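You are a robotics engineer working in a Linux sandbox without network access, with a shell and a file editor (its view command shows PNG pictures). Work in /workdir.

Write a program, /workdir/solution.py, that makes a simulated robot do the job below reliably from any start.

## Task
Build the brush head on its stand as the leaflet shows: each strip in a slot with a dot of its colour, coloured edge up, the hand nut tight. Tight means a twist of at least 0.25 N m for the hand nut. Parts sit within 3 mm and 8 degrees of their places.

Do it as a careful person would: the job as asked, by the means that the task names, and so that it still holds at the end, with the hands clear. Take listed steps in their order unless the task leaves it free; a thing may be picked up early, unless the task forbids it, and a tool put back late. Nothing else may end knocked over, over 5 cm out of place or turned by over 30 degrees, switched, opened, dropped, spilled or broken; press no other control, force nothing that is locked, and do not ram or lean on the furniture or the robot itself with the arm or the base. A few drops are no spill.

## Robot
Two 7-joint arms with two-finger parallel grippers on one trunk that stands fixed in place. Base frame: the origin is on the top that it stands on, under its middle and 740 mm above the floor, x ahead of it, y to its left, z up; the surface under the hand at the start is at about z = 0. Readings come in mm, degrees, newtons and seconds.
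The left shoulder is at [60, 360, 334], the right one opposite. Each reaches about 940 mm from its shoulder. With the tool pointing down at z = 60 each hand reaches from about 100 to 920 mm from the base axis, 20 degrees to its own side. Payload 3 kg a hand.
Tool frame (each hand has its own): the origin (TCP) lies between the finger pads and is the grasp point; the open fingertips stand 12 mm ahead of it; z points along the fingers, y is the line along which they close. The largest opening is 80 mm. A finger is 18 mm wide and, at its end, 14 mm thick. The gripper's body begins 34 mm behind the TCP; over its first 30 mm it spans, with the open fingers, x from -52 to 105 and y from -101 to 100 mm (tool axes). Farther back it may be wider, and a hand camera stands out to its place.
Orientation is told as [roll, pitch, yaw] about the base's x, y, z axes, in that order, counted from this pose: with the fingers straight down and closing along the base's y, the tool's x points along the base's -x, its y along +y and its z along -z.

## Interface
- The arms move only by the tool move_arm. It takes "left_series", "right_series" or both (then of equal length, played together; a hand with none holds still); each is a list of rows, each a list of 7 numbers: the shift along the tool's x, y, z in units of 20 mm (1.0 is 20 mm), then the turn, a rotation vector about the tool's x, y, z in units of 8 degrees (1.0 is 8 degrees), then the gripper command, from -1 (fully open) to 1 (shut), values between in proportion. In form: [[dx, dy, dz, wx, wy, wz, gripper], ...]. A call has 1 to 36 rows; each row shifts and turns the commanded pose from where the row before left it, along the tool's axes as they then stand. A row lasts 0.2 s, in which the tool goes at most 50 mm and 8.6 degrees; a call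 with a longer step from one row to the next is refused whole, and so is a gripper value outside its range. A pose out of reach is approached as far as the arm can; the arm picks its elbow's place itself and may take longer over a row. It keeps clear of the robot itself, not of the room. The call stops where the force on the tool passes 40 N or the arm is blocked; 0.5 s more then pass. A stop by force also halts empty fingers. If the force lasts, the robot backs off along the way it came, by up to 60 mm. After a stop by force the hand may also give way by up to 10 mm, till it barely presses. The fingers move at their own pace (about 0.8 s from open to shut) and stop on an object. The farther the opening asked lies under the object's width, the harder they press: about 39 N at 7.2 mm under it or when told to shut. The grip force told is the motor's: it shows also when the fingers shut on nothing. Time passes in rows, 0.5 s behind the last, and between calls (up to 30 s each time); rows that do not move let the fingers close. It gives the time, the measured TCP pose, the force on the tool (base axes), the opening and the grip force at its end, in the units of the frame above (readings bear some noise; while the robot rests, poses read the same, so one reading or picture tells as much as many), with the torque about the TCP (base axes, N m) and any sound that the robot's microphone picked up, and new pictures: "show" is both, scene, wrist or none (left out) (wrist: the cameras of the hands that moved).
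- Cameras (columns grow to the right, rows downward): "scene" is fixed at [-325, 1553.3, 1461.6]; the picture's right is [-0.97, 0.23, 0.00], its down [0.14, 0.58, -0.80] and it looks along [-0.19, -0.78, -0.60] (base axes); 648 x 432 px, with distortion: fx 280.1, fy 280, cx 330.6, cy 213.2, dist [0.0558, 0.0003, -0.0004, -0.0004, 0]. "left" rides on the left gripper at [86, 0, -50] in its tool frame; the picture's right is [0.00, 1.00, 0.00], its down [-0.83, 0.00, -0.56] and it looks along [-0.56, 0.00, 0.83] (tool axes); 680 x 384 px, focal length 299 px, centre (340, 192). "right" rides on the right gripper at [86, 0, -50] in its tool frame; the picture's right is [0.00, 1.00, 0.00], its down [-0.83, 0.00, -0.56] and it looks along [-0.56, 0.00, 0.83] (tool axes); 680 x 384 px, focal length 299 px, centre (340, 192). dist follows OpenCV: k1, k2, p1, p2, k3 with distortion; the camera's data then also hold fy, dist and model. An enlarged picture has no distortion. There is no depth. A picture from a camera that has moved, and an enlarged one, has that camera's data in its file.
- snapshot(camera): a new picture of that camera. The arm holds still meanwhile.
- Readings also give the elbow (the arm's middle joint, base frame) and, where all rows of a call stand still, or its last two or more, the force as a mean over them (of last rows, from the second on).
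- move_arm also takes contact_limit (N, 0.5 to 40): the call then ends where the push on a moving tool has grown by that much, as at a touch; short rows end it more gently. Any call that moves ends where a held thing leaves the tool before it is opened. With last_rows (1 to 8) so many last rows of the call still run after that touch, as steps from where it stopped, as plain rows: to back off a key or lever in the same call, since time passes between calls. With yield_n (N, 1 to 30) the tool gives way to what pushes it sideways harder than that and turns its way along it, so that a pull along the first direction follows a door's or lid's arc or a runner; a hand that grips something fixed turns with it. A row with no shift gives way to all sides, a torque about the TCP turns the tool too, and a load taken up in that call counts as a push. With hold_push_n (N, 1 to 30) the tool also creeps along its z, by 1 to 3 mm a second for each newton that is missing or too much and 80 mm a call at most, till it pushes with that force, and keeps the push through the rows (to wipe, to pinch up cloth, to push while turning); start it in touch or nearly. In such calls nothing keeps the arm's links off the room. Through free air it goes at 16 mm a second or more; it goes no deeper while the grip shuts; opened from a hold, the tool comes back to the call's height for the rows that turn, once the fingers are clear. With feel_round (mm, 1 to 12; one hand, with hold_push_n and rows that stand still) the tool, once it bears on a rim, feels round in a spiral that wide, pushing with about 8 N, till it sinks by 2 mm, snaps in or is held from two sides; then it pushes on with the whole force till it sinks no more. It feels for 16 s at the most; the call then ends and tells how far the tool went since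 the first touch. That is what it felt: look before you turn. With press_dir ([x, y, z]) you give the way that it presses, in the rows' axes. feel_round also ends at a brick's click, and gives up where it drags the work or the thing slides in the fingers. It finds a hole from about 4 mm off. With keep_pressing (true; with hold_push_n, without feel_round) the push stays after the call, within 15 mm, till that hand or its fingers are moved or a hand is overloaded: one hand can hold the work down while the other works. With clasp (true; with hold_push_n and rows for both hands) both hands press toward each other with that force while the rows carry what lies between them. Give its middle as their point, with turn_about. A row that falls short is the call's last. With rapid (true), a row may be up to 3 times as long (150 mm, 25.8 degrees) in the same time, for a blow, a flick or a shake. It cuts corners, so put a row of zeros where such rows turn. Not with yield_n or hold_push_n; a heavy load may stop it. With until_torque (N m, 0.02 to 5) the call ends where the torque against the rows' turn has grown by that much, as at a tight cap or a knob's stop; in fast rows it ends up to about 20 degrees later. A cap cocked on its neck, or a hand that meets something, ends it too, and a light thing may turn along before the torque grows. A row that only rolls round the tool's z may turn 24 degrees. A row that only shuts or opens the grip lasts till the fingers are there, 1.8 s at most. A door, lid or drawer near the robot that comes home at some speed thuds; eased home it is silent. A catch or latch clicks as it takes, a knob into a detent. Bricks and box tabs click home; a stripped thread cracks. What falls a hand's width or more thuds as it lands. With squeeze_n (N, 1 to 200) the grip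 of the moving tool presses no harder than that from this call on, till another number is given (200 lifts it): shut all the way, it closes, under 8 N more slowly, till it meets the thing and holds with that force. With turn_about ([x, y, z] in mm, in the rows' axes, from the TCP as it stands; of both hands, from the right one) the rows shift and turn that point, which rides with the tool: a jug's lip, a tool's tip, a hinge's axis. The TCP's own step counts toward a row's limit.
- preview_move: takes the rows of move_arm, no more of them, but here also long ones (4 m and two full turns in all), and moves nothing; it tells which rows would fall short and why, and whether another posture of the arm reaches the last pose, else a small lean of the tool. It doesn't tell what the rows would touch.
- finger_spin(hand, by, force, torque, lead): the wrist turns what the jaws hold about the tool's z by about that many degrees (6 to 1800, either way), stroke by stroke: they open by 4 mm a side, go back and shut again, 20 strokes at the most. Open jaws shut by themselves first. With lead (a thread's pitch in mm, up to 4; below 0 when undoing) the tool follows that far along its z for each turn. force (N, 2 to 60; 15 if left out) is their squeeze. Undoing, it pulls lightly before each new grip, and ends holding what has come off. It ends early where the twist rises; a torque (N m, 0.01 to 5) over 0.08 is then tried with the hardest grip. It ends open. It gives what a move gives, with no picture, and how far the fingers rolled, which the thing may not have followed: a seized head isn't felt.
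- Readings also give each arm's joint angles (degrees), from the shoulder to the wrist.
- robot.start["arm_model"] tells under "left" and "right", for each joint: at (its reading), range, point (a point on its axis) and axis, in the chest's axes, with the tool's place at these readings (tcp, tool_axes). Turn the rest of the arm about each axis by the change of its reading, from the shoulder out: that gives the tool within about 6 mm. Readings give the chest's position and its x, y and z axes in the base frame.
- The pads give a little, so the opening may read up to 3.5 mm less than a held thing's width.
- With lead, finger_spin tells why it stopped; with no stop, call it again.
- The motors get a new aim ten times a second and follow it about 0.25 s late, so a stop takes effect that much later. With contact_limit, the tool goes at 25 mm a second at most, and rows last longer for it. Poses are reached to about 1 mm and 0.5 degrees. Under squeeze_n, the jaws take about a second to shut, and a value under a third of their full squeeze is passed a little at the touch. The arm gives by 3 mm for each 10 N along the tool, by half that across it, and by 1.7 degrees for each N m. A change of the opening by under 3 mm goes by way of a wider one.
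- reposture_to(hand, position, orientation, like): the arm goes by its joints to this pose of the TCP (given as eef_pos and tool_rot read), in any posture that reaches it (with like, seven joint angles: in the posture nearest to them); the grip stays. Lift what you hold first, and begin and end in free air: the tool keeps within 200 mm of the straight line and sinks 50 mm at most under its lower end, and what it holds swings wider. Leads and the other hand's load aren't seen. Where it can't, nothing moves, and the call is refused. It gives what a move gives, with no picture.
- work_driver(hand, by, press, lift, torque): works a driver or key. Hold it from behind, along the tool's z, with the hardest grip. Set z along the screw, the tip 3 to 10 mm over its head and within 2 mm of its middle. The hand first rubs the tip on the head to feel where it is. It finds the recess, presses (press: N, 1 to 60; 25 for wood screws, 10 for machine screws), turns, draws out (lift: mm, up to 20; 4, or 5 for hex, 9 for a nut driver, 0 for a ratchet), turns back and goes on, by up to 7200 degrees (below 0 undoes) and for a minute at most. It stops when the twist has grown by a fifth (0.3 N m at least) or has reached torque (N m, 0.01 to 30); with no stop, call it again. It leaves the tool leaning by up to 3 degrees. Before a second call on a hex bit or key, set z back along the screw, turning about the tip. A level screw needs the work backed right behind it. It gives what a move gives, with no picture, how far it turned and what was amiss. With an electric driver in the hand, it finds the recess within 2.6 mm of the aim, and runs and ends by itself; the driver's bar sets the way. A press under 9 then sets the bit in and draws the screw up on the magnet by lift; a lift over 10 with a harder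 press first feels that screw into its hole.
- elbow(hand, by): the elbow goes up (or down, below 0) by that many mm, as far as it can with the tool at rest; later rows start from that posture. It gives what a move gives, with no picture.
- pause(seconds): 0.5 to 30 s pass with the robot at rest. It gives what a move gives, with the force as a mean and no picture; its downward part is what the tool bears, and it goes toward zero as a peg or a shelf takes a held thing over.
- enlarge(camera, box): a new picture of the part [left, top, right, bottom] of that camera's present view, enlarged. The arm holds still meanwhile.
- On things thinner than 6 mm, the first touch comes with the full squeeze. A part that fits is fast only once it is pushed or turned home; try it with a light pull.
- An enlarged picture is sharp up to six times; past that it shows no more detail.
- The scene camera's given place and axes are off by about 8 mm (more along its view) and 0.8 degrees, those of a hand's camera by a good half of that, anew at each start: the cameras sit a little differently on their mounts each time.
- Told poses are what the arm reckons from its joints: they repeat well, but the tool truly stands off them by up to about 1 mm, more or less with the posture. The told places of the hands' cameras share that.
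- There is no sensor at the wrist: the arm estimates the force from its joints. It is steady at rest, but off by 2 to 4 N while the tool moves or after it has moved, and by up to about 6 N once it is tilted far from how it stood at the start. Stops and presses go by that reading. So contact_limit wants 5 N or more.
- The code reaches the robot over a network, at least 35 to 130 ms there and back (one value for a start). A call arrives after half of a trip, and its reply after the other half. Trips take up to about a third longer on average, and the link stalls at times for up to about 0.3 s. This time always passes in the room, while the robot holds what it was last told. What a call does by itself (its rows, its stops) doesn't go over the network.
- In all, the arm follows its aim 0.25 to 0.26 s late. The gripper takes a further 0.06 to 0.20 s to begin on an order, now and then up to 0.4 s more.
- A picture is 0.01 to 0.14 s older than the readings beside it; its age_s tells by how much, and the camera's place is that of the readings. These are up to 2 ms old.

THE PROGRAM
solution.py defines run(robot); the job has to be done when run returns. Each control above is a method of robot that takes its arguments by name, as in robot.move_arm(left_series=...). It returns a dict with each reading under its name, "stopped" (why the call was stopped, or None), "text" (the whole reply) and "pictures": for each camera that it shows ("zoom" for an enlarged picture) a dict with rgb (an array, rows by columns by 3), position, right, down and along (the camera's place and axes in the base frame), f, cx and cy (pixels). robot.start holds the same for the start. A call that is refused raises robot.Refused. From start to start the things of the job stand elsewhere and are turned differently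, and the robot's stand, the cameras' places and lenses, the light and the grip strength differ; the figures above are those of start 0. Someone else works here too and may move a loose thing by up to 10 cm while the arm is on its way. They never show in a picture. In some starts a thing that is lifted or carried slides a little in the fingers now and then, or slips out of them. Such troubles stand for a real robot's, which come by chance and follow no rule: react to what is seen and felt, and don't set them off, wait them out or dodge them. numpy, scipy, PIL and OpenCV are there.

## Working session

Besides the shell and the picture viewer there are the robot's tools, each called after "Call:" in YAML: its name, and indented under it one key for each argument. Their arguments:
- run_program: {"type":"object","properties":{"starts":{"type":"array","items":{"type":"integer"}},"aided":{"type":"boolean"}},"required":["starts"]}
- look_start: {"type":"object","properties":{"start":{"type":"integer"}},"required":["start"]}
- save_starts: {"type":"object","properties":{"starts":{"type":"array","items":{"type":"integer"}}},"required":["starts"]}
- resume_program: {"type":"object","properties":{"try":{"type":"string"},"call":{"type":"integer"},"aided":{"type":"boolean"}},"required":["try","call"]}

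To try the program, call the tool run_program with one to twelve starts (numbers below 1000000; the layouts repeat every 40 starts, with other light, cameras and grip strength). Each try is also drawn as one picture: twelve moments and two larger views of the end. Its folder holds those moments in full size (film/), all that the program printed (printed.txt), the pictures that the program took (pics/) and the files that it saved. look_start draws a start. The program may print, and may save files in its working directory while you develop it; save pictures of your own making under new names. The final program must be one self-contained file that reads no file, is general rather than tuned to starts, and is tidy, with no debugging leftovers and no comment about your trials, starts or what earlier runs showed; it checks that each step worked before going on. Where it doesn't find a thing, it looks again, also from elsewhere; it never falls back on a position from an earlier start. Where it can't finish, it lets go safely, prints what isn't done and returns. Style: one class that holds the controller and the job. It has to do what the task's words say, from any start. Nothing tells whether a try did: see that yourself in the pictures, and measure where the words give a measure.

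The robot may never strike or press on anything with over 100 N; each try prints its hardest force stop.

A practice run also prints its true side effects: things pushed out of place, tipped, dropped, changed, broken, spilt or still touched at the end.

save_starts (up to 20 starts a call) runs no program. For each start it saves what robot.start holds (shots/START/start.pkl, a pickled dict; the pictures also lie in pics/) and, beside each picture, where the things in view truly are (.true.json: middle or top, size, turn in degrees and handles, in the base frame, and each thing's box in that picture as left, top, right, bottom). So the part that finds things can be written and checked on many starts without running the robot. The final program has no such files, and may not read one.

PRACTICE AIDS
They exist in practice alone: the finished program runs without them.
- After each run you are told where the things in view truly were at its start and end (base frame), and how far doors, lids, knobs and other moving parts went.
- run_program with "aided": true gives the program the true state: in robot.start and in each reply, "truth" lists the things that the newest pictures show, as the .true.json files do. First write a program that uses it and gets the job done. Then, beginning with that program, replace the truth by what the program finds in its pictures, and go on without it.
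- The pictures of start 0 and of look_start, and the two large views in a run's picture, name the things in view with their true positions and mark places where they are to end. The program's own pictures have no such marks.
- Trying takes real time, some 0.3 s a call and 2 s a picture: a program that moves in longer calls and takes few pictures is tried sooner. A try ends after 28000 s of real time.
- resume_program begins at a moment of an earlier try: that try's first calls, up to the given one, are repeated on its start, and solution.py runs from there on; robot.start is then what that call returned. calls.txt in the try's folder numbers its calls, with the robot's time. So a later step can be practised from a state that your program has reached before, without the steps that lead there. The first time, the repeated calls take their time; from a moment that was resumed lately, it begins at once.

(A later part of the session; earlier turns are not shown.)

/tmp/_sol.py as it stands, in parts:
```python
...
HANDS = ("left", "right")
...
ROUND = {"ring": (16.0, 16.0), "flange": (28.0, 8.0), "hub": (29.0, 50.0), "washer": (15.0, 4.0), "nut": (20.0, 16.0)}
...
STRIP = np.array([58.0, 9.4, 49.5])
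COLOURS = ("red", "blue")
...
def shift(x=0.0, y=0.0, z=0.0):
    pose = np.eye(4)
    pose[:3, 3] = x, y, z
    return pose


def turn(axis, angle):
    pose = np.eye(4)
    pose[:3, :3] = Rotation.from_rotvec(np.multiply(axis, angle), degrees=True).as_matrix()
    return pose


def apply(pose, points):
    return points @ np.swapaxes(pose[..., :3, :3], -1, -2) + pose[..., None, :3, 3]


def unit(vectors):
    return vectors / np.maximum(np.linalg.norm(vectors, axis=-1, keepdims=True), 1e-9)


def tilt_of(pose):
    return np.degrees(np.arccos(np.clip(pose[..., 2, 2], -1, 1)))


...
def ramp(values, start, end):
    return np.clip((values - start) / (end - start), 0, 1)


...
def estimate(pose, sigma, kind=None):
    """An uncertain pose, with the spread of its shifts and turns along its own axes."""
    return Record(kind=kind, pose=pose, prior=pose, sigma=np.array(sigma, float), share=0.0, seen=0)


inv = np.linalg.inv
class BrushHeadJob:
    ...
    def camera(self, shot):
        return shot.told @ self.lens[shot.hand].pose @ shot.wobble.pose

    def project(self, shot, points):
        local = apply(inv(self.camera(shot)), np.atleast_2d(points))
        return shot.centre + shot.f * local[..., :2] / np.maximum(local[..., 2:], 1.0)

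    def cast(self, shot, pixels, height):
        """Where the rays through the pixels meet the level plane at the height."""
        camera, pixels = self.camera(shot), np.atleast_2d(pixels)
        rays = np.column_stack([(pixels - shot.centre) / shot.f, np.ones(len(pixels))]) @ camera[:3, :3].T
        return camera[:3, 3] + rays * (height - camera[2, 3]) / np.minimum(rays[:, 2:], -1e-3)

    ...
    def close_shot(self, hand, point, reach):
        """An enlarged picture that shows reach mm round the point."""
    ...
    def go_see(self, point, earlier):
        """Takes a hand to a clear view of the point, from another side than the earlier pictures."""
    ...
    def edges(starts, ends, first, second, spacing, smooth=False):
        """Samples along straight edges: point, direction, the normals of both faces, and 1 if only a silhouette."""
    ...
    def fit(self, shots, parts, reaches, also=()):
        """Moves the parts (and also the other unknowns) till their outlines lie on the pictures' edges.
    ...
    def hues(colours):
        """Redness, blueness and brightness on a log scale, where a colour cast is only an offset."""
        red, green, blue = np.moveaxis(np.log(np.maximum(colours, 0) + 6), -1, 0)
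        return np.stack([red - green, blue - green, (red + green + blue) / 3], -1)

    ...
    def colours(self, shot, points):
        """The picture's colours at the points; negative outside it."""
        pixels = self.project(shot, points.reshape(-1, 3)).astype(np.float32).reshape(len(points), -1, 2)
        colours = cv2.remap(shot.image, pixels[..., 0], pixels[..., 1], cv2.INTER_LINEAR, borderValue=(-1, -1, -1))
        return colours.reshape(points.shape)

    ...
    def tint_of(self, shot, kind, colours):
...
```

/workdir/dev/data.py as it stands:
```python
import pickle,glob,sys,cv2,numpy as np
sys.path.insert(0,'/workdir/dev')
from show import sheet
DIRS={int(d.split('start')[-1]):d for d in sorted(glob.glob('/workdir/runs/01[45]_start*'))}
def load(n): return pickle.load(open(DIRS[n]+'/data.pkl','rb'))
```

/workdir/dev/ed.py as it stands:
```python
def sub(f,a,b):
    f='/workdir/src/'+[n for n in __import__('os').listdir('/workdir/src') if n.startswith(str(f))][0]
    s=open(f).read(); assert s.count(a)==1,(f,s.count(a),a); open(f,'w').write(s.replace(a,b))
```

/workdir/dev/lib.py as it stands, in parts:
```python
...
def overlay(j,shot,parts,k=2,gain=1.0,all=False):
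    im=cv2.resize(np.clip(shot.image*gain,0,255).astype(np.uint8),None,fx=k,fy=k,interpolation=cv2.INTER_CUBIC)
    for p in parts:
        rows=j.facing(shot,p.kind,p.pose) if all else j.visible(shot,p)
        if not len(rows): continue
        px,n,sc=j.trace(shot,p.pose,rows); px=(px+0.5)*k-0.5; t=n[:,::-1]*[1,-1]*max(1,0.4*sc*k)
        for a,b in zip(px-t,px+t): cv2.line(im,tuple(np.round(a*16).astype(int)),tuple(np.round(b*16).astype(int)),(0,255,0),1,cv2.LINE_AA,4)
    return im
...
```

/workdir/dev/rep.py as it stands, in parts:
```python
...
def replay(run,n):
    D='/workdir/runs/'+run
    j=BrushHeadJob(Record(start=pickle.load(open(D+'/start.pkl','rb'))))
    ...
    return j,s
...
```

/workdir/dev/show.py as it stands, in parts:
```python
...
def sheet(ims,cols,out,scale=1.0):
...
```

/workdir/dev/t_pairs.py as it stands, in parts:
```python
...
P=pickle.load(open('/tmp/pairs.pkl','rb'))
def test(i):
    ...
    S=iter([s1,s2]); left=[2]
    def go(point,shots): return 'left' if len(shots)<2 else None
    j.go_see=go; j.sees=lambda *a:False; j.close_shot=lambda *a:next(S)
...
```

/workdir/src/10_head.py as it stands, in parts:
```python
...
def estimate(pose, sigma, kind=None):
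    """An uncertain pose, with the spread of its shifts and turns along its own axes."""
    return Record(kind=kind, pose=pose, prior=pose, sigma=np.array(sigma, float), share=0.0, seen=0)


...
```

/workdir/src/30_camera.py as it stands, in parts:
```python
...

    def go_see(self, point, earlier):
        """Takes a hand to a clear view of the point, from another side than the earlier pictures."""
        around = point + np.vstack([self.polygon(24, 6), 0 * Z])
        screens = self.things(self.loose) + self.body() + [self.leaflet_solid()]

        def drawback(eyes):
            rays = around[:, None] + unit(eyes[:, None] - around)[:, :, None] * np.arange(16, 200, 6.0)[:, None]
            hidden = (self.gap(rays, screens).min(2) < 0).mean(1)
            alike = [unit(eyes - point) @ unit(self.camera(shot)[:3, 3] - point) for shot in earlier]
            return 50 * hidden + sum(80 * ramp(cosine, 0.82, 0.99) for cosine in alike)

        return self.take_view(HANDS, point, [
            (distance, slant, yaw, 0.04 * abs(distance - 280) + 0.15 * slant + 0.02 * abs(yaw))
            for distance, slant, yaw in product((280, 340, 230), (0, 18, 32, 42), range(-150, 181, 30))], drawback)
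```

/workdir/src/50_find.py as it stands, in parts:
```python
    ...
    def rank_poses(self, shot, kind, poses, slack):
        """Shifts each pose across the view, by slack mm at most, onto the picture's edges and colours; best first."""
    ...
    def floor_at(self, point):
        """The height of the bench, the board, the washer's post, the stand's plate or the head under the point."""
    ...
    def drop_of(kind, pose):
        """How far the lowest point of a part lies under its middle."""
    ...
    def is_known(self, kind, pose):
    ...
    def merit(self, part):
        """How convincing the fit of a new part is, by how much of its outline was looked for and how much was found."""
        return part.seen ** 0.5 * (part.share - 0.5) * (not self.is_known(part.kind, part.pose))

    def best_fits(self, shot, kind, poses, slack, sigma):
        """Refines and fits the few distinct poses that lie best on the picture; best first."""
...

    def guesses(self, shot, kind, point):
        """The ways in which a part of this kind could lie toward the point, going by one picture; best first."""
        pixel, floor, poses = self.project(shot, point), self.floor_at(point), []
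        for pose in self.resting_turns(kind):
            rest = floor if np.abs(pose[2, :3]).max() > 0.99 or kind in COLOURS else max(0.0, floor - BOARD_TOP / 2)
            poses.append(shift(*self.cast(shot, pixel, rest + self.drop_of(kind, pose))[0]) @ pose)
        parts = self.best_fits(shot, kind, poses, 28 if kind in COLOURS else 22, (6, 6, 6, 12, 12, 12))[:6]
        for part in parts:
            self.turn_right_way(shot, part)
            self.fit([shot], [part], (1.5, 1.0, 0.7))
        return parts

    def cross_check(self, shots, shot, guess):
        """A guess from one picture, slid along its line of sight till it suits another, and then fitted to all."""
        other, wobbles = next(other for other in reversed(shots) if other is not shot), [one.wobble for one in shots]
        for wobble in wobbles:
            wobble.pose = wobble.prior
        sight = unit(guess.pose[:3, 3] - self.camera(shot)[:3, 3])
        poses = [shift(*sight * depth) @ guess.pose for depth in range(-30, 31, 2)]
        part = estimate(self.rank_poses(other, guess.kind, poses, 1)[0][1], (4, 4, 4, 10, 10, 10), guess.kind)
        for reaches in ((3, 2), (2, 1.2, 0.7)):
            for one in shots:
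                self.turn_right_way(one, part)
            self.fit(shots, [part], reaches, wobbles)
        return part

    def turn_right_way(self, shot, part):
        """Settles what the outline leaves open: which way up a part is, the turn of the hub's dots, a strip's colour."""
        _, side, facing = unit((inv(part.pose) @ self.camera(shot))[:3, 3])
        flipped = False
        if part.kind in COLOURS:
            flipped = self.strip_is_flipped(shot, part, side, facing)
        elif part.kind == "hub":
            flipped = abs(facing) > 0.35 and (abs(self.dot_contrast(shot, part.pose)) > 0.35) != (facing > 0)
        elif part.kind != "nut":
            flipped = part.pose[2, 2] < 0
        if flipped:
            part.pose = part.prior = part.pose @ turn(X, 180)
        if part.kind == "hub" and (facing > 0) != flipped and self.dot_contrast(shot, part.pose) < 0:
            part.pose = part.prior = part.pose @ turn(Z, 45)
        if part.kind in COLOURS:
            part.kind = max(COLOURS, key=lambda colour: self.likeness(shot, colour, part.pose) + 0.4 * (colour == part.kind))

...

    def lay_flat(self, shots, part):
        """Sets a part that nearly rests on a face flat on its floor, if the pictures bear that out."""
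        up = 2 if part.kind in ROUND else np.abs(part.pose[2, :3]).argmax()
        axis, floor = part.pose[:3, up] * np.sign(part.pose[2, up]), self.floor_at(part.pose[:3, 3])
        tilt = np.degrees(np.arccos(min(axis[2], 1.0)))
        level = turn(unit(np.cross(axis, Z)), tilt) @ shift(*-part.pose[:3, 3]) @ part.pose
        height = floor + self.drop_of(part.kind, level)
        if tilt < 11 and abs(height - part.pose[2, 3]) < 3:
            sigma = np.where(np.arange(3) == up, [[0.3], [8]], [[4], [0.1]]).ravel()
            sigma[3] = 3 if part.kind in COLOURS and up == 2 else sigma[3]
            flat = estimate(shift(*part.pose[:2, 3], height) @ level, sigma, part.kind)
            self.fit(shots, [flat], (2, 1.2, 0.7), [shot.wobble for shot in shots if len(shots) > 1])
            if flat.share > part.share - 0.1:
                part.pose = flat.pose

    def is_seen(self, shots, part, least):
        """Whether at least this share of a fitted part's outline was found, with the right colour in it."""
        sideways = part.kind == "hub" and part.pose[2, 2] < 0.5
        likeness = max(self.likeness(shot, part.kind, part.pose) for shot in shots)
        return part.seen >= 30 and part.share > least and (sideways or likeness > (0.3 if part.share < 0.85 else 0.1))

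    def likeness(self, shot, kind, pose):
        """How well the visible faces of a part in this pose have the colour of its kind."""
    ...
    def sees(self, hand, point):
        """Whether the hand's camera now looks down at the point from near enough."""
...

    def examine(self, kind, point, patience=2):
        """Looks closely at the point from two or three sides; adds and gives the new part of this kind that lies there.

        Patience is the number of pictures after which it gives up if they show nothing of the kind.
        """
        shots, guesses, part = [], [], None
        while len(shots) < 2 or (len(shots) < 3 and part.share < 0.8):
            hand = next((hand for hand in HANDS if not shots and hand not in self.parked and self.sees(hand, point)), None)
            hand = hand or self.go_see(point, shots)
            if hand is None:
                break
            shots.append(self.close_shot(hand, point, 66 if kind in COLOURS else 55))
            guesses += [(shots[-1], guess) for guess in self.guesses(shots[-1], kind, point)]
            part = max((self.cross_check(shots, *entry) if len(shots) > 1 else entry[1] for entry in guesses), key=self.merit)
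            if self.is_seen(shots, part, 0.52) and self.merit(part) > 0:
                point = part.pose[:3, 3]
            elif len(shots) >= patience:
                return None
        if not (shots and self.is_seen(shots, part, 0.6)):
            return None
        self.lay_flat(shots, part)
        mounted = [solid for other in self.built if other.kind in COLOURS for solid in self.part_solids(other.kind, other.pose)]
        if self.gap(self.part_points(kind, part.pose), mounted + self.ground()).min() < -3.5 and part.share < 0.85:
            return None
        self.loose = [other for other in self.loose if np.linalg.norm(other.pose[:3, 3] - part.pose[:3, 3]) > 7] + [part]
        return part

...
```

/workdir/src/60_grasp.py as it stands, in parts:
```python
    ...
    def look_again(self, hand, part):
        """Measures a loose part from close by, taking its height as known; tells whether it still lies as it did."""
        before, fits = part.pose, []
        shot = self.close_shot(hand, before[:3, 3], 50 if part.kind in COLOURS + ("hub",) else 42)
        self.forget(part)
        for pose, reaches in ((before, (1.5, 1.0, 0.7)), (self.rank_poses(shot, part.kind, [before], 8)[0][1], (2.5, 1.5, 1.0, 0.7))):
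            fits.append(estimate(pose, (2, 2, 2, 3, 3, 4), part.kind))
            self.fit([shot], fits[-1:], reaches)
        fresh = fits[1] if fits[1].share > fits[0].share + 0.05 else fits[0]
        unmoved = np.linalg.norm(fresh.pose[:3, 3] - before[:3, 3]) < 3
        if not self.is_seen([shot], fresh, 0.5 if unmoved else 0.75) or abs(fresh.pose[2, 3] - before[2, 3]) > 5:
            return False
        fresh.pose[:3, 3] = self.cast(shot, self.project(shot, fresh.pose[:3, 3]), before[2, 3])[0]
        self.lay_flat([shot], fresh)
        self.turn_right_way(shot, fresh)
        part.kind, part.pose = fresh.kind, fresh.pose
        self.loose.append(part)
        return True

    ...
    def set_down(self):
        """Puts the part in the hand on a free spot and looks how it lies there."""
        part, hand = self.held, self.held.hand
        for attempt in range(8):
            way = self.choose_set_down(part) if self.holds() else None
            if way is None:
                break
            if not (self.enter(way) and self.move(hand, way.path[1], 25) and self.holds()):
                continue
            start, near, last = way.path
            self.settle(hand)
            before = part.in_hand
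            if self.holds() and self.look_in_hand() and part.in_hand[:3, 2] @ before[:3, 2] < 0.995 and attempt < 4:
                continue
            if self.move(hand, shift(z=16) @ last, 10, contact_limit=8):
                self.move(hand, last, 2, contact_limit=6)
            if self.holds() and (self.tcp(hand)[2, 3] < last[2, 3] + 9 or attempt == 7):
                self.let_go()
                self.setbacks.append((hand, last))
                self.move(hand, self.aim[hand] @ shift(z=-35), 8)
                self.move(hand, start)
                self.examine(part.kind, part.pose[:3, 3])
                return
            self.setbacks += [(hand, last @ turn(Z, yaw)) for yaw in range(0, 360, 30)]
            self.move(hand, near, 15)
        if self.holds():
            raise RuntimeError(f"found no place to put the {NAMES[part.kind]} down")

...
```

View /workdir/pics/m1.png

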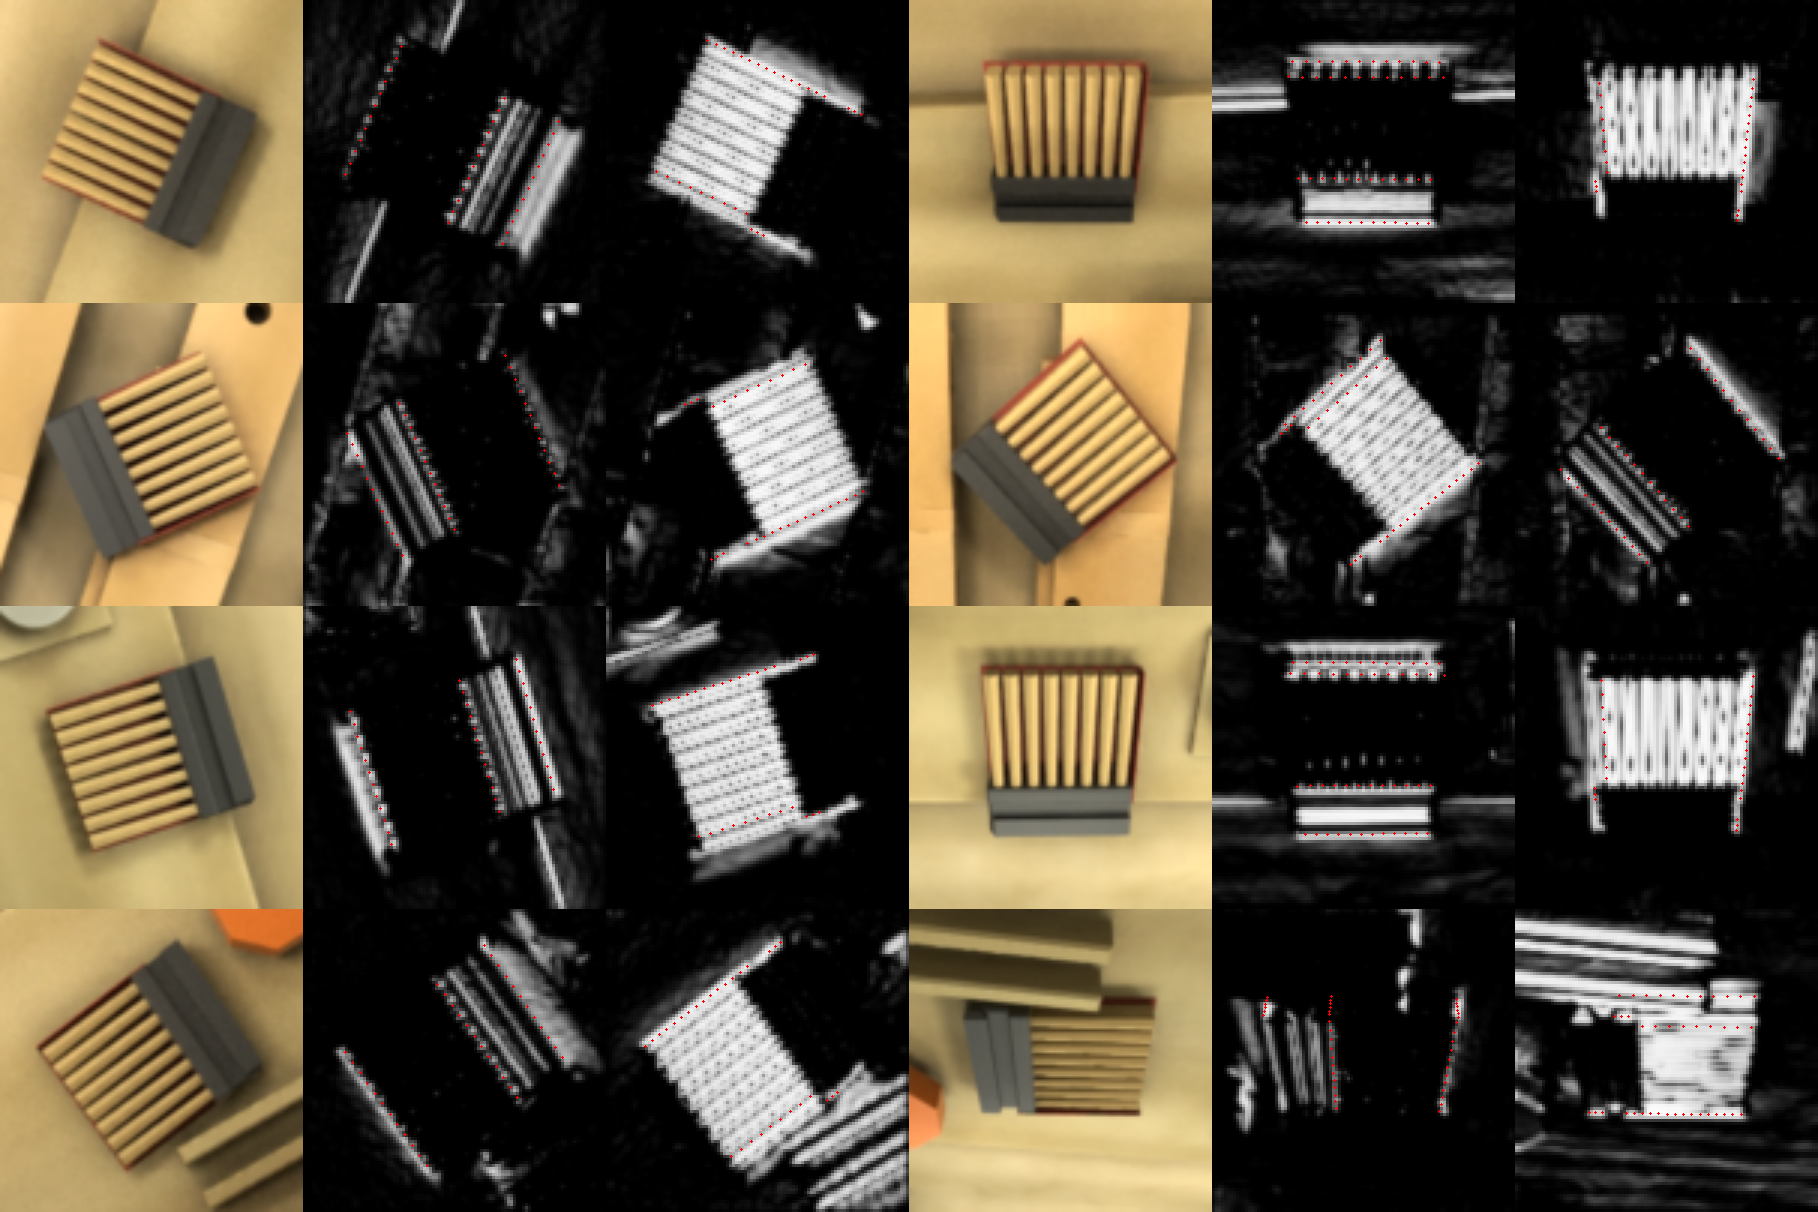

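```bash
cd /workdir/dev; cat > t_hue.py <<'EOF'
from t_pairs import *
# hue of holder faces vs. surroundings at known strips
import collections
A=[];B=[]
for i in [i for i in range(len(P)) if P[i][1] in COLOURS and abs(P[i][3]-90)<2 and abs(P[i][2][2]-16.7)<1][:60]:
    run,k,c,tilt,a,b,far=P[i]; c=np.array(c,float)
    for n in (a,b):
        j,s=replay(run,n)
        t=[t for t in s.truth if 'strip' in t['name'] and np.linalg.norm(np.array(t['centre'])-c)<3][0]
        pose=shift(*c)@turn(Z,t['yaw'])
        ins=apply(pose,np.array([[x,y,4.7] for x in (-26,-12.5) for y in (-18,0,18)])); out=apply(pose,np.array([[-36,y,-4.7] for y in (-18,0,18)]+[[-20,y,-4.7] for y in (-32,32)]))
        A.append(j.hues(j.colours(s,ins)).mean(0)-j.wood[s.hand]); B+=list(j.hues(j.colours(s,out))-j.wood[s.hand])
A=np.array(A);B=np.array(B); np.set_printoptions(precision=2)
print(len(A)); print(np.percentile(A,[0,3,10,25,50,75,90,97,100],axis=0).T); print(np.percentile(B,[0,3,10,25,50,75,90,97,100],axis=0).T)
im=np.full((600,900,3),255,np.uint8)
for S,col in ((B,(0,160,0)),(A,(0,0,255))):
    for r,b,l in S: cv2.circle(im,(int(300+b*900),int(100-l*220)),3,col,-1)
for b in np.arange(-.2,.61,.1): cv2.putText(im,'%.1f'%b,(int(300+b*900)-12,590),0,0.45,(0,0,0))
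for l in np.arange(-2,.41,.2): cv2.putText(im,'%.1f'%l,(2,int(100-l*220)+4),0,0.45,(0,0,0))
cv2.imwrite('/workdir/pics/m1.png',im)
EOF
OMP_NUM_THREADS=1 python3 t_hue.py
```

```text
48
[[-0.11 -0.11 -0.11 -0.11 -0.1  -0.1  -0.09 -0.09 -0.07]
 [ 0.23  0.24  0.26  0.27  0.27  0.28  0.28  0.29  0.29]
 [-1.22 -1.14 -1.03 -0.85 -0.73 -0.57 -0.5  -0.32 -0.17]]
[[-0.12 -0.03 -0.02 -0.01  0.    0.01  0.02  0.03  0.09]
 [-0.18 -0.06 -0.04 -0.02 -0.01  0.01  0.03  0.07  0.29]
 [-1.48 -0.57 -0.41 -0.28 -0.14 -0.02  0.03  0.13  0.3 ]]
```

View /workdir/pics/m1.png

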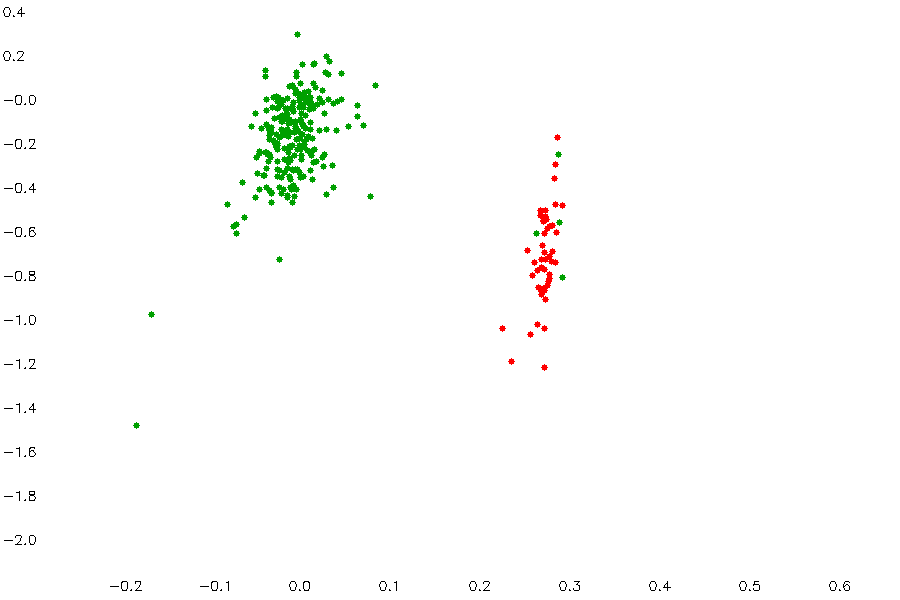

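```bash
cd /workdir/dev; cp -r ../src /tmp/src_023a; cat > /tmp/e1.py <<'EOF'
from ed import sub
sub(50,'''"holder": lambda: ramp(light, -0.25, -0.6) * ramp(red, 0.25, 0.1) * ramp(blue, 0.55, 0.45),''',
'''"holder": lambda: ramp(blue, 0.08, 0.2) * ramp(blue, 0.5, 0.42) * ramp(red, 0.1, 0.0) * ramp(light, 0.1, -0.2),''')
sub(50,'''        return patch, [cv2.GaussianBlur(one.astype(np.float32), (0, 0), 0.7) for one in maps], middle, scale
''','''        maps = [cv2.GaussianBlur(one, (0, 0), 0.7) - 0.5 * cv2.GaussianBlur(one, (0, 0), 2.5) for one in np.float32(maps)]
        return patch, [np.maximum(one, 0) for one in maps], middle, scale
''')
sub(50,'''        """Points on the visible faces of a part: those in the colour of its kind, and those on a strip's dark holder."""
        sight = unit((inv(pose) @ self.camera(shot))[:3, 3])
        if kind in COLOURS:
            _, y, z = np.sign(sight) * STRIP / 2
            lines = [(y, height) for height in (-20, -7, 7, 20)] * int(abs(sight[1]) > 0.2)
            lines += [(across, z) for across in (-2, 2)] * int(abs(sight[2]) > 0.2 or not lines)
            holder = [[x, *line] for line in lines for x in (-27, -24, -14, -11.5)[:4 if line[1] < z or z < 0 else 2]]
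            return [apply(pose, np.array(points, float))
                    for points in ([[x, *line] for x in (-6, 2, 10, 18, 26) for line in lines], holder)]
''','''        """Points that show in the colour of a part's kind; for a strip also points on its grey holder and beside it."""
        sight = unit((inv(pose) @ self.camera(shot))[:3, 3])
        if kind in COLOURS:
            x, y, z = np.sign(sight) * STRIP / 2
            lines = [(y, height) for height in (-22.5, -8, 8, 22.5)] * int(abs(sight[1]) > 0.2)
            lines += [(across, z) for across in (-2, 2)] * int(abs(sight[2]) > 0.2 or not lines)
            body = np.array([[along, *line] for along in (-6, 2, 10, 18, 26) for line in lines])
            holder = [[along, *line] for line in lines for along in (-27, -24, -14, -11.5)[:4 if line[1] < z or z < 0 else 2]]
            holder += list(product([x], (-2.5, 2.5), (-22, -8, 8, 22))) * int(sight[0] < -0.3)
            spans = np.abs(np.cross(np.diag(STRIP / 2), sight)).sum(0) + 1.6 * np.sqrt(1 - sight ** 2)
            beside = AROUND_HOLDER[(np.abs(np.cross(AROUND_HOLDER, sight)) > spans).any(1)]
            return [apply(pose, np.array(points, float)) for points in (body, holder, beside)]
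''')
sub(50,'''        tints = [] if kind in ("stand", "hub") else [
            np.maximum(self.tint_of(shot, kind, patch), 0.35 * (kind in COLOURS)), self.tint_of(shot, "holder", patch)]
''','''        holder = self.tint_of(shot, "holder", patch)
        tints = [] if kind in ("stand", "hub") else [
            np.maximum(self.tint_of(shot, kind, patch), 0.35 * (kind in COLOURS)), holder, 1 - holder]
''')
sub(10,'''COLOURS = ("red", "blue")
''','''AROUND_HOLDER = np.array([*product([-31.5], (-7, 7), (-22, -8, 8, 22)), *product((-27, -12), (-7, 7), (-27.2, 27.2))])
COLOURS = ("red", "blue")
''')
sub(40,'''        top, bristle, slope = STRIP[2] / 2, 4.4 * Y - 20.6 * Z, unit(Y / 2 - Z)
        rows = [self.edges(bristle - 9 * X, bristle + 27.7 * X, slope, slope, 4)]
        for side, lower_end, end in ((Y, -9.6, 27.7), (-Y, 28.8, 28.8)):
            cap, flap, head = 4.7 * side + top * Z, 4.5 * side - top * Z, 4.6 * side - 29 * X
            rows += [self.edges(cap - 16 * X, cap + 28.8 * X, Z, side, 3),
                     self.edges(flap - 16 * X, flap + lower_end * X, -Z, side, min(4, (lower_end + 16) / 3)),
''','''        top, bristle = STRIP[2] / 2, 4.4 * Y - 20.6 * Z
        rows = [self.edges(bristle - 9 * X, bristle + 27.7 * X, -Z, -Z, 4)]
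        for side, lower_end, end in ((Y, -9.6, 27.7), (-Y, 28.8, 28.8)):
            cap, flap, head = 4.7 * side + top * Z, 4.5 * side - top * Z, 4.6 * side - 29 * X
            rows += [self.edges(cap - 16 * X, cap + 28.8 * X, Z, side, 3),
                     self.edges(flap - 16 * X, flap + lower_end * X, unit(Y / 4 - Z), side, min(4, (lower_end + 16) / 3)),
''')
EOF
PYTHONPATH=. python3 /tmp/e1.py; cat lib.py | head -30; (OMP_NUM_THREADS=1 python3 t_pairs.py s 0 > /tmp/p0.txt 2>&1 &  OMP_NUM_THREADS=1 python3 t_pairs.py s 1 > /tmp/p1.txt 2>&1; wait); cat /tmp/p0.txt /tmp/p1.txt
```

```text
import glob,sys,pickle,time
sys.path.insert(0,'/workdir/dev')
from data import *
_src='\n'.join(open(f).read() for f in sorted(glob.glob('/workdir/src/*.py')))
open('/tmp/_sol.py','w').write(_src)
exec(compile(_src,'/tmp/_sol.py','exec'))
np.set_printoptions(precision=2,suppress=True,linewidth=170)
KIND={'end flange':'flange','hand nut':'nut','slotted hub':'hub','spacer ring':'ring','thick washer':'washer','red brush strip':'red','blue brush strip':'blue','dressing stand':'stand'}
def job(d):
    j=BrushHeadJob(Record(start=d['start']))
    shots=[];last=None
    for s in d['shots']:
        r=Record(**s); r.raw=s['image']; r.image=cv2.GaussianBlur(s['image'].astype(np.float32),(0,0),0.7)
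        r.wobble=last.wobble if last is not None and np.allclose(last.told,r.told,atol=0.02) else estimate(np.eye(4),WOBBLE)
        shots.append(r); last=r
    return j,shots
def true(d,kind): return [t for t in d['truth'] if KIND.get(t['name'])==kind]
def overlay(j,shot,parts,k=2,gain=1.0,all=False):
    im=cv2.resize(np.clip(shot.image*gain,0,255).astype(np.uint8),None,fx=k,fy=k,interpolation=cv2.INTER_CUBIC)
    for p in parts:
        rows=j.facing(shot,p.kind,p.pose) if all else j.visible(shot,p)
        if not len(rows): continue
        px,n,sc=j.trace(shot,p.pose,rows); px=(px+0.5)*k-0.5; t=n[:,::-1]*[1,-1]*max(1,0.4*sc*k)
        for a,b in zip(px-t,px+t): cv2.line(im,tuple(np.round(a*16).astype(int)),tuple(np.round(b*16).astype(int)),(0,255,0),1,cv2.LINE_AA,4)
    return im
def vec(p): return np.array([*p[:3,3],*Rotation.from_matrix(p[:3,:3]).as_rotvec(degrees=True)])
136 022_start18 red t90 76 79 NONE
138 022_start18 blue t7 94 120 blue err [-35.    0.6   2.8] dt 17 s0.66/147 4.2s
156 022_start23 blue t90 455 469 NONE
191 022_start38 red t90 102 115 NONE
193 022_start38 red t90 120 123 red err [ 0.5  0.4 -1.3] dt -5 s0.91/125 3.8s
49 54
82 022_start1 red t180 48 76 NONE
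101 022_start10 red t90 65 66 NONE
103 022_start10 blue t99 84 89 blue err [-1.3 -0.5 -2.4] dt 1 s0.76/190 4.2s
105 022_start10 blue t90 169 175 NONE
118 022_start15 red t90 84 104 NONE
122 022_start15 blue t9 133 134 blue err [ 0.1 -2.3 -0.2] dt 0 s0.84/166 4.2s
139 022_start18 red t90 94 120 NONE
155 022_start23 blue t90 331 377 blue err [11.7 61.6 49.2] dt -88 s0.96/107 4.2s
157 022_start23 blue t90 473 474 blue err [-3.3 -0.2  5.5] dt 0 s0.65/167 4.1s
163 022_start23 blue t0 499 500 blue err [-2.3  0.2 -0.4] dt 0 s1.00/138 3.9s
180 022_start35 red t90 202 203 NONE
208 022_start39 red t90 97 131 NONE
242 022_start7 blue t90 104 109 NONE
41 54
```

```bash
cd /workdir/dev; OMP_NUM_THREADS=1 python3 t_pv.py 136 156 191 101 105 118 180 208 242 157
```

```text
136 022_start18 red [382. 164.  41.] 90 | red [ -7.2 -34.7  30. ] t58 s0.50/97 False | red [ 3.4 -0.6 -8.6] t87 s0.84/36 | red [ -1.4  -0.2 -29.1] t95 s0.57/121 like 0.00
156 022_start23 blue [371. 634.  41.] 90 | blue [ 9.3  5.2 -6.6] t138 s0.54/71 False | blue [-1.7 -0.6  1.2] t90 s0.81/89 | blue [-2.  -0.3 -5.1] t90 s0.77/125 like 0.79
191 022_start38 red [451. 305.  41.] 90 | red [ -0.6 -16.7   9.7] t139 s0.74/65 False | red [  0.1  24.1 -15.7] t4 s0.91/22 | red [  0.3 -21.9  -1.3] t154 s0.74/112 like 0.00
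101 022_start10 red [363. 165.  41.] 90 | red [-1.1 -6.9 -8. ] t97 s0.49/76 False | red [ 0.1 36.6 -4.8] t42 s0.72/50 | red [ -0.8  -3.3 -15.8] t104 s0.61/97 like 1.00
105 022_start10 blue [ 246. -105.   41.] 90 | blue [-9.  13.6  3. ] t154 s0.60/71 False | blue [-2.7  1.1  6.1] t92 s0.68/89 | blue [-0.3  0.4  1.7] t90 s0.67/128 like 0.21
118 022_start15 red [380. 338.  41.] 90 | red [-1.   0.7  1.6] t91 s0.92/36 True | red [ 1.  -2.3 -0.4] t93 s0.70/65 | red [ 1.3  0.8 -2. ] t86 s0.80/100 like 0.74
180 022_start35 red [245. 210.  16.] 90 | red [-0.6 -0.2  0.1] t89 s0.97/68 True | red [-0.8 -0.7 -2.7] t89 s0.91/77 | red [-0.9 -0.6 -2.9] t90 s0.95/142 like 0.01
208 022_start39 red [251. 734.  41.] 90 | red [-17.3  20.9 -35.9] t90 s0.52/68 False | red [-0.1  0.4  1.7] t90 s0.76/80 | red [-0.9  1.5 -5.4] t90 s0.82/117 like 0.41
242 022_start7 blue [379. 339.  41.] 90 | blue [ 1.2 -4.1 -7.3] t92 s0.73/36 False | blue [0.2 1.8 7.6] t86 s0.60/97 | blue [ 2.5 -3.1 -6.6] t85 s0.64/127 like 1.00
157 022_start23 blue [379. 639.  41.] 90 | blue [-1.8 -0.6 -0.8] t90 s0.80/89 True | blue [5.7 4.6 0.4] t92 s0.86/65 | blue [-3.3 -0.2  5.5] t90 s0.65/167 like 0.99
```

View /workdir/pics/m1.png

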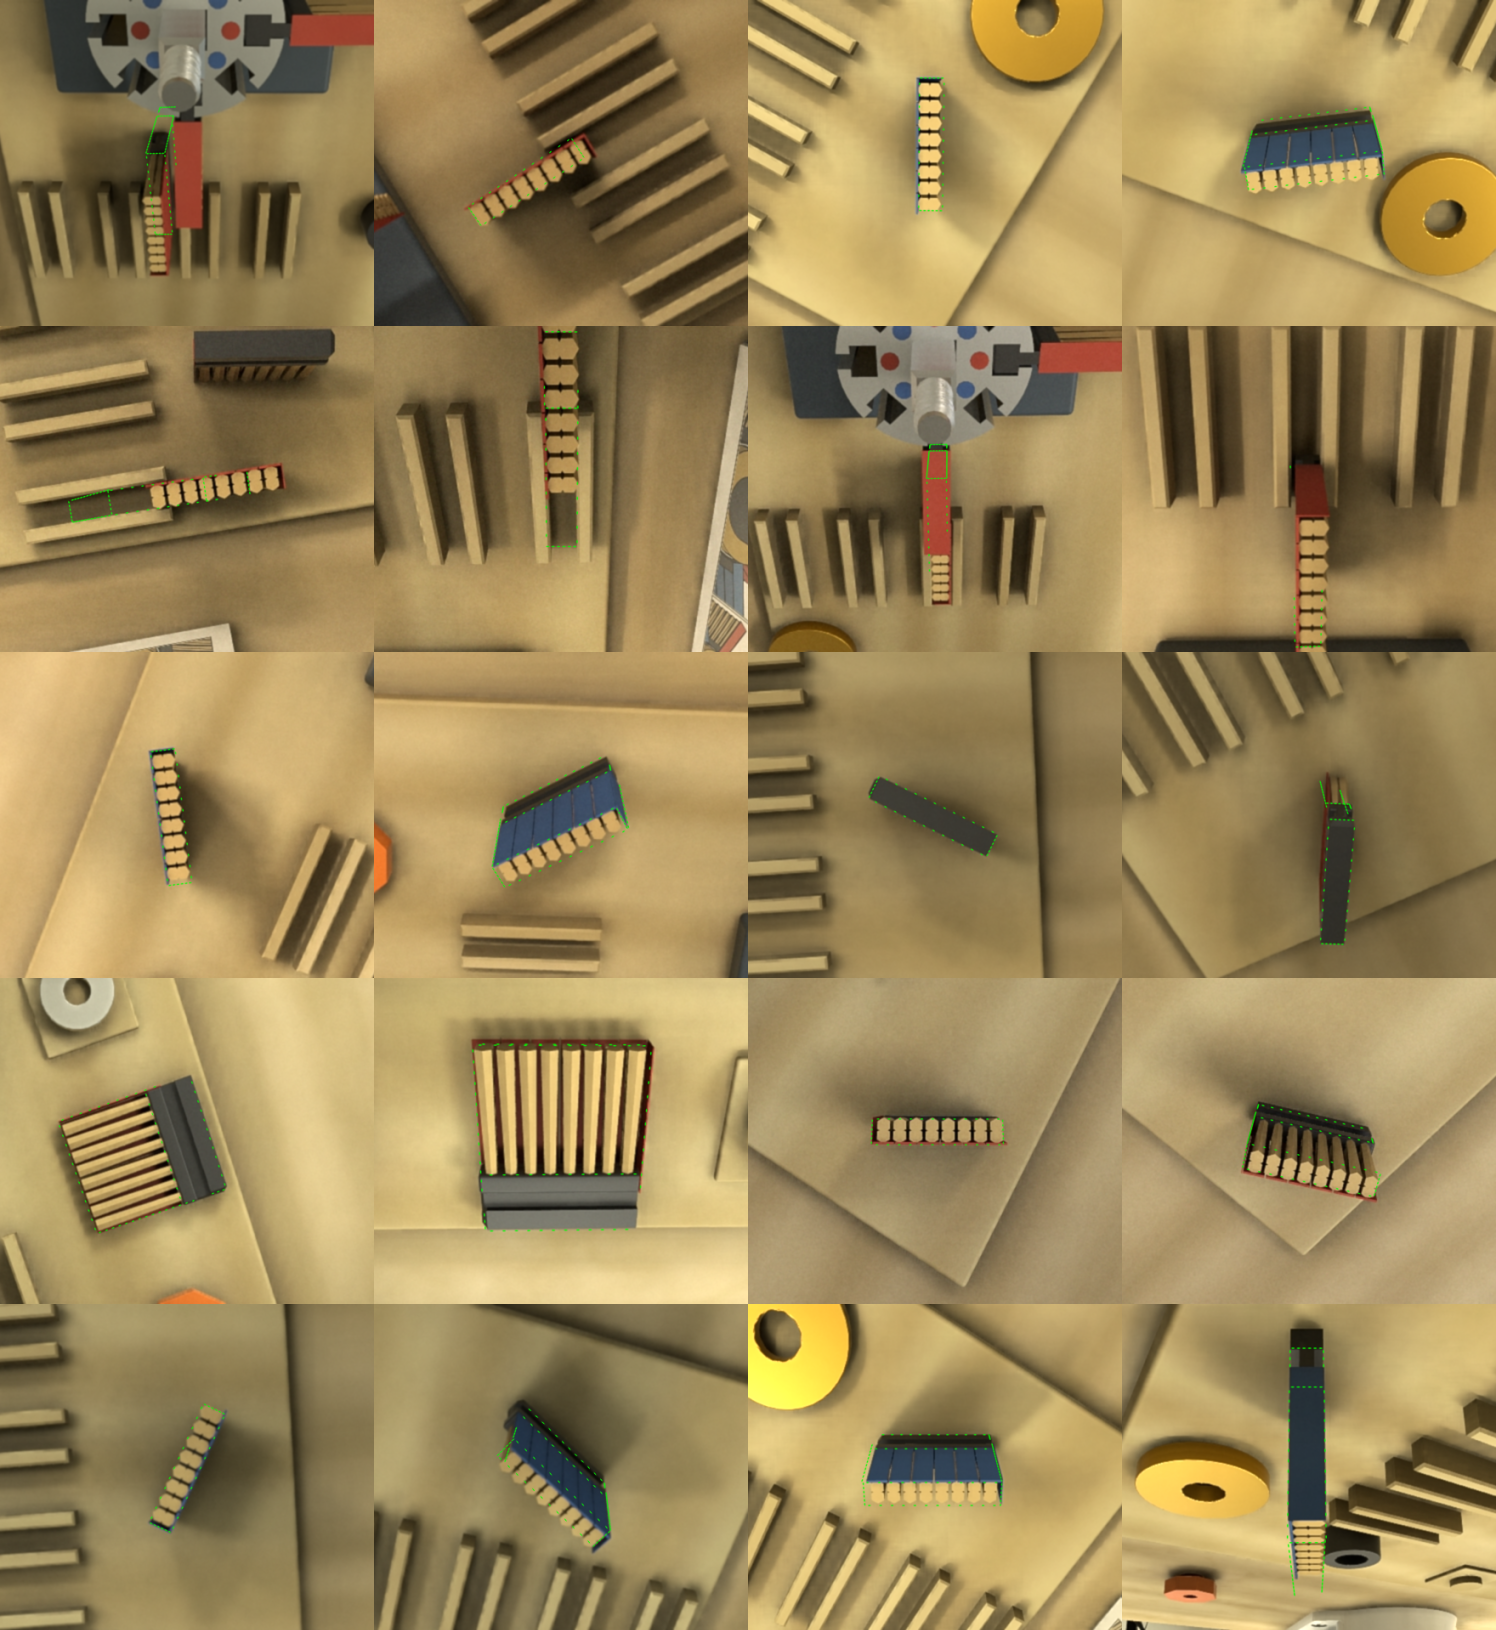

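```bash
cd /workdir/dev; cat > /tmp/e2.py <<'EOF'
from ed import sub
sub(50,'''"holder": lambda: ramp(blue, 0.08, 0.2) * ramp(blue, 0.5, 0.42) * ramp(red, 0.1, 0.0) * ramp(light, 0.1, -0.2),''',
'''"holder": lambda: grey * ramp(red, -0.21, -0.15) * ramp(light, 0.4, 0.1),''')
sub(10,'''sigma=np.array(sigma, float), share=0.0, seen=0)''','''sigma=np.array(sigma, float), share=0.0, seen=0, flat=False)''')
sub(50,'''        return part.seen ** 0.5 * (part.share - 0.5) * (not self.is_known(part.kind, part.pose))
''','''        return part.seen ** 0.5 * (part.share + 0.08 * part.flat - 0.5) * (not self.is_known(part.kind, part.pose))
''')
s=open('/workdir/src/50_find.py').read()
a=s.index('    def lay_flat('); b=s.index('    def is_seen(')
s=s[:a]+'''    def laid_flat(self, shots, shot, part, most_tilt):
        """A part that nearly rests on a face, slid along a picture's line of sight onto its floor and fitted there; in a list."""
        up = 2 if part.kind in ROUND else np.abs(part.pose[2, :3]).argmax()
        axis, middle = part.pose[:3, up] * np.sign(part.pose[2, up]), part.pose[:3, 3]
        tilt = np.degrees(np.arccos(min(axis[2], 1.0)))
        if tilt > most_tilt:
            return []
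        level = turn(unit(np.cross(axis, Z)), tilt) @ shift(*-middle) @ part.pose
        for _ in range(2):
            middle = self.cast(shot, self.project(shot, middle), self.floor_at(middle) + self.drop_of(part.kind, level))[0]
        sigma = np.where(np.arange(3) == up, [[0.3], [8]], [[4], [0.1]]).ravel()
        sigma[3] = 3 if part.kind in COLOURS and up == 2 else sigma[3]
        flat = estimate(shift(*middle) @ level, sigma, part.kind)
        self.fit_jointly(shots, flat)
        flat.flat = True
        return [flat]

'''+s[b:]
a=s.index('    def cross_check('); b=s.index('    def turn_right_way(')
s=s[:a]+'''    def fit_jointly(self, shots, part):
        """Fits a part to pictures from different sides, each of which may be a little off."""
        wobbles = [shot.wobble for shot in shots if len(shots) > 1]
        for wobble in wobbles:
            wobble.pose = wobble.prior
        for reaches in ((3, 2), (2, 1.2, 0.7)):
            for shot in shots:
                self.turn_right_way(shot, part)
            self.fit(shots, [part], reaches, wobbles)

    def cross_check(self, shots, shot, guess):
        """A guess from one picture, slid along its line of sight till it suits another, and then fitted to all."""
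        if len(shots) == 1:
            return guess
        other = next(other for other in reversed(shots) if other is not shot)
        sight = unit(guess.pose[:3, 3] - self.camera(shot)[:3, 3])
        poses = [shift(*sight * depth) @ guess.pose for depth in range(-30, 31, 2)]
        part = estimate(self.rank_poses(other, guess.kind, poses, 1)[0][1], (4, 4, 4, 10, 10, 10), guess.kind)
        self.fit_jointly(shots, part)
        return part

'''+s[b:]
a=s.index('    def examine('); b=s.index('        mounted = [solid')
s=s[:a]+'''    def examine(self, kind, point, patience=2, expected=None):
        """Looks closely at the point from two or three sides; adds and gives the new part of this kind that lies there.

        Patience is the number of pictures after which it gives up if they show nothing of the kind.
        """
        shots, guesses, part = [], [], expected
        while len(shots) < 2 or (len(shots) < 3 and part.share < 0.8):
            hand = next((hand for hand in HANDS if not shots and hand not in self.parked and self.sees(hand, point)), None)
            hand = hand or self.go_see(point, shots, part.pose[:3, 1] if part and kind in COLOURS else None)
            if hand is None:
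                break
            shots.append(self.close_shot(hand, point, 66 if kind in COLOURS else 55))
            guesses += [(shots[-1], guess) for guess in self.guesses(shots[-1], kind, point, expected)]
            part = max((fitted for entry in guesses for fitted in [self.cross_check(shots, *entry), *self.laid_flat(shots, *entry, 20)]),
                       key=self.merit)
            if self.is_seen(shots, part, 0.52) and self.merit(part) > 0:
                point = part.pose[:3, 3]
            elif len(shots) >= patience:
                return None
        if not (shots and self.is_seen(shots, part, 0.6)):
            return None
'''+s[b:]
open('/workdir/src/50_find.py','w').write(s)
sub(50,'''    def guesses(self, shot, kind, point):''','''    def guesses(self, shot, kind, point, expected):''')
sub(50,'''        parts = self.best_fits(shot, kind, poses, 28 if kind in COLOURS else 22, (6, 6, 6, 12, 12, 12))[:6]
''','''        parts = self.best_fits(shot, kind, poses, 28 if kind in COLOURS else 22, (6, 6, 6, 12, 12, 12))[:6]
        if expected is not None:
            parts += self.best_fits(shot, kind, [expected.pose], 6, (2, 2, 2, 4, 4, 4))[:1]
''')
sub(30,'''    def go_see(self, point, earlier):
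        """Takes a hand to a clear view of the point, from another side than the earlier pictures."""''','''    def go_see(self, point, earlier, face=None):
        """Takes a hand to a clear view of the point, from another side than the earlier pictures and not along a face."""''')
sub(30,'''            return 50 * hidden + sum(80 * ramp(cosine, 0.82, 0.99) for cosine in alike)
''','''            edgewise = 0.0 if face is None else ramp(np.abs(unit(eyes - point) @ face), 0.55, 0.1)
            return 50 * hidden + 25 * edgewise + sum(80 * ramp(cosine, 0.82, 0.99) for cosine in alike)
''')
sub(60,'''        self.lay_flat([shot], fresh)
        self.turn_right_way(shot, fresh)
''','''        flat = [one for one in self.laid_flat([shot], shot, fresh, 11) if abs(one.pose[2, 3] - before[2, 3]) < 3]
        fresh = max([fresh] + flat, key=self.merit)
        self.turn_right_way(shot, fresh)
''')
sub(60,'''                self.examine(part.kind, part.pose[:3, 3])
                return
''','''                self.examine(part.kind, way.rest[:3, 3], 3, estimate(way.rest, np.ones(6), part.kind))
                return
''')
EOF
PYTHONPATH=. python3 /tmp/e2.py; sed -i 's/def go(point,shots)/def go(point,shots,face=None)/' t_pairs.py
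cat > t_pv.py <<'EOF'
from t_pairs import *
ims=[]
for i in map(int,sys.argv[1:]):
    run,k,c,tilt,a,b,far=P[i]; c=np.array(c,float)
    j,s1=replay(run,a); _,s2=replay(run,b); j.loose=[p for p in j.loose if np.linalg.norm(p.pose[:3,3]-c)>22]
    rng=np.random.default_rng(i); pt=j.cast(s1,j.project(s1,c+rng.uniform(-10,10,3)),{'hub':34,'washer':20,'red':30,'blue':30}.get(k,14))[0]
    g1=j.guesses(s1,k,pt,None); p1=max(g1,key=j.merit); ok1=j.is_seen([s1],p1,0.52)
    g2=j.guesses(s2,k,p1.pose[:3,3] if ok1 else pt,None); p2=max(g2,key=j.merit)
    X_=[x for s,G in ((s1,g1),(s2,g2)) for g in G for x in [j.cross_check([s1,s2],s,g),*j.laid_flat([s1,s2],s,g,20)]]; p=max(X_,key=j.merit)
    f=lambda p:'%s %s t%.0f s%.2f/%d%s'%(p.kind,np.round(p.pose[:3,3]-c,1),tilt_of(p.pose),p.share,p.seen,'F'*p.flat)
    print(i,run,k,c,tilt,'|',f(p1),ok1,'|',f(p2),'|',f(p),'like %.2f'%max(j.likeness(s,p.kind,p.pose) for s in (s1,s2)),'| nearest',f(min(X_,key=lambda p:np.linalg.norm(p.pose[:3,3]-c))))
    for s in (s1,s2):
        im=overlay(j,s,[p],1,1.2); cv2.putText(im,'%d'%i,(125,20),0,0.7,(0,255,255),2); ims.append(im[:,120:560])
sheet(ims,4,'/workdir/pics/m1.png',0.85)
EOF
(OMP_NUM_THREADS=1 python3 t_pairs.py s 0 > /tmp/p0.txt 2>&1 &  OMP_NUM_THREADS=1 python3 t_pairs.py s 1 > /tmp/p1.txt 2>&1; wait); cat /tmp/p0.txt /tmp/p1.txt
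```

```text
136 022_start18 red t90 76 79 red err [-0.8  1.3 -2.3] dt 0 s0.65/130 4.6s
138 022_start18 blue t7 94 120 NONE
191 022_start38 red t90 102 115 NONE
51 54
101 022_start10 red t90 65 66 NONE
103 022_start10 blue t99 84 89 blue err [-1.3 -0.5 -2.3] dt 1 s0.77/190 4.3s
118 022_start15 red t90 84 104 NONE
122 022_start15 blue t9 133 134 blue err [ 0.1 -2.3 -0.2] dt 0 s0.84/166 5.5s
139 022_start18 red t90 94 120 red err [13.  -0.7 -0.5] dt -0 s0.62/111 4.5s
155 022_start23 blue t90 331 377 blue err [-2.3 -2.6 -0.8] dt 4 s0.68/116 4.6s
163 022_start23 blue t0 499 500 blue err [-2.3  0.2 -0.4] dt 0 s1.00/138 4.7s
47 54
```

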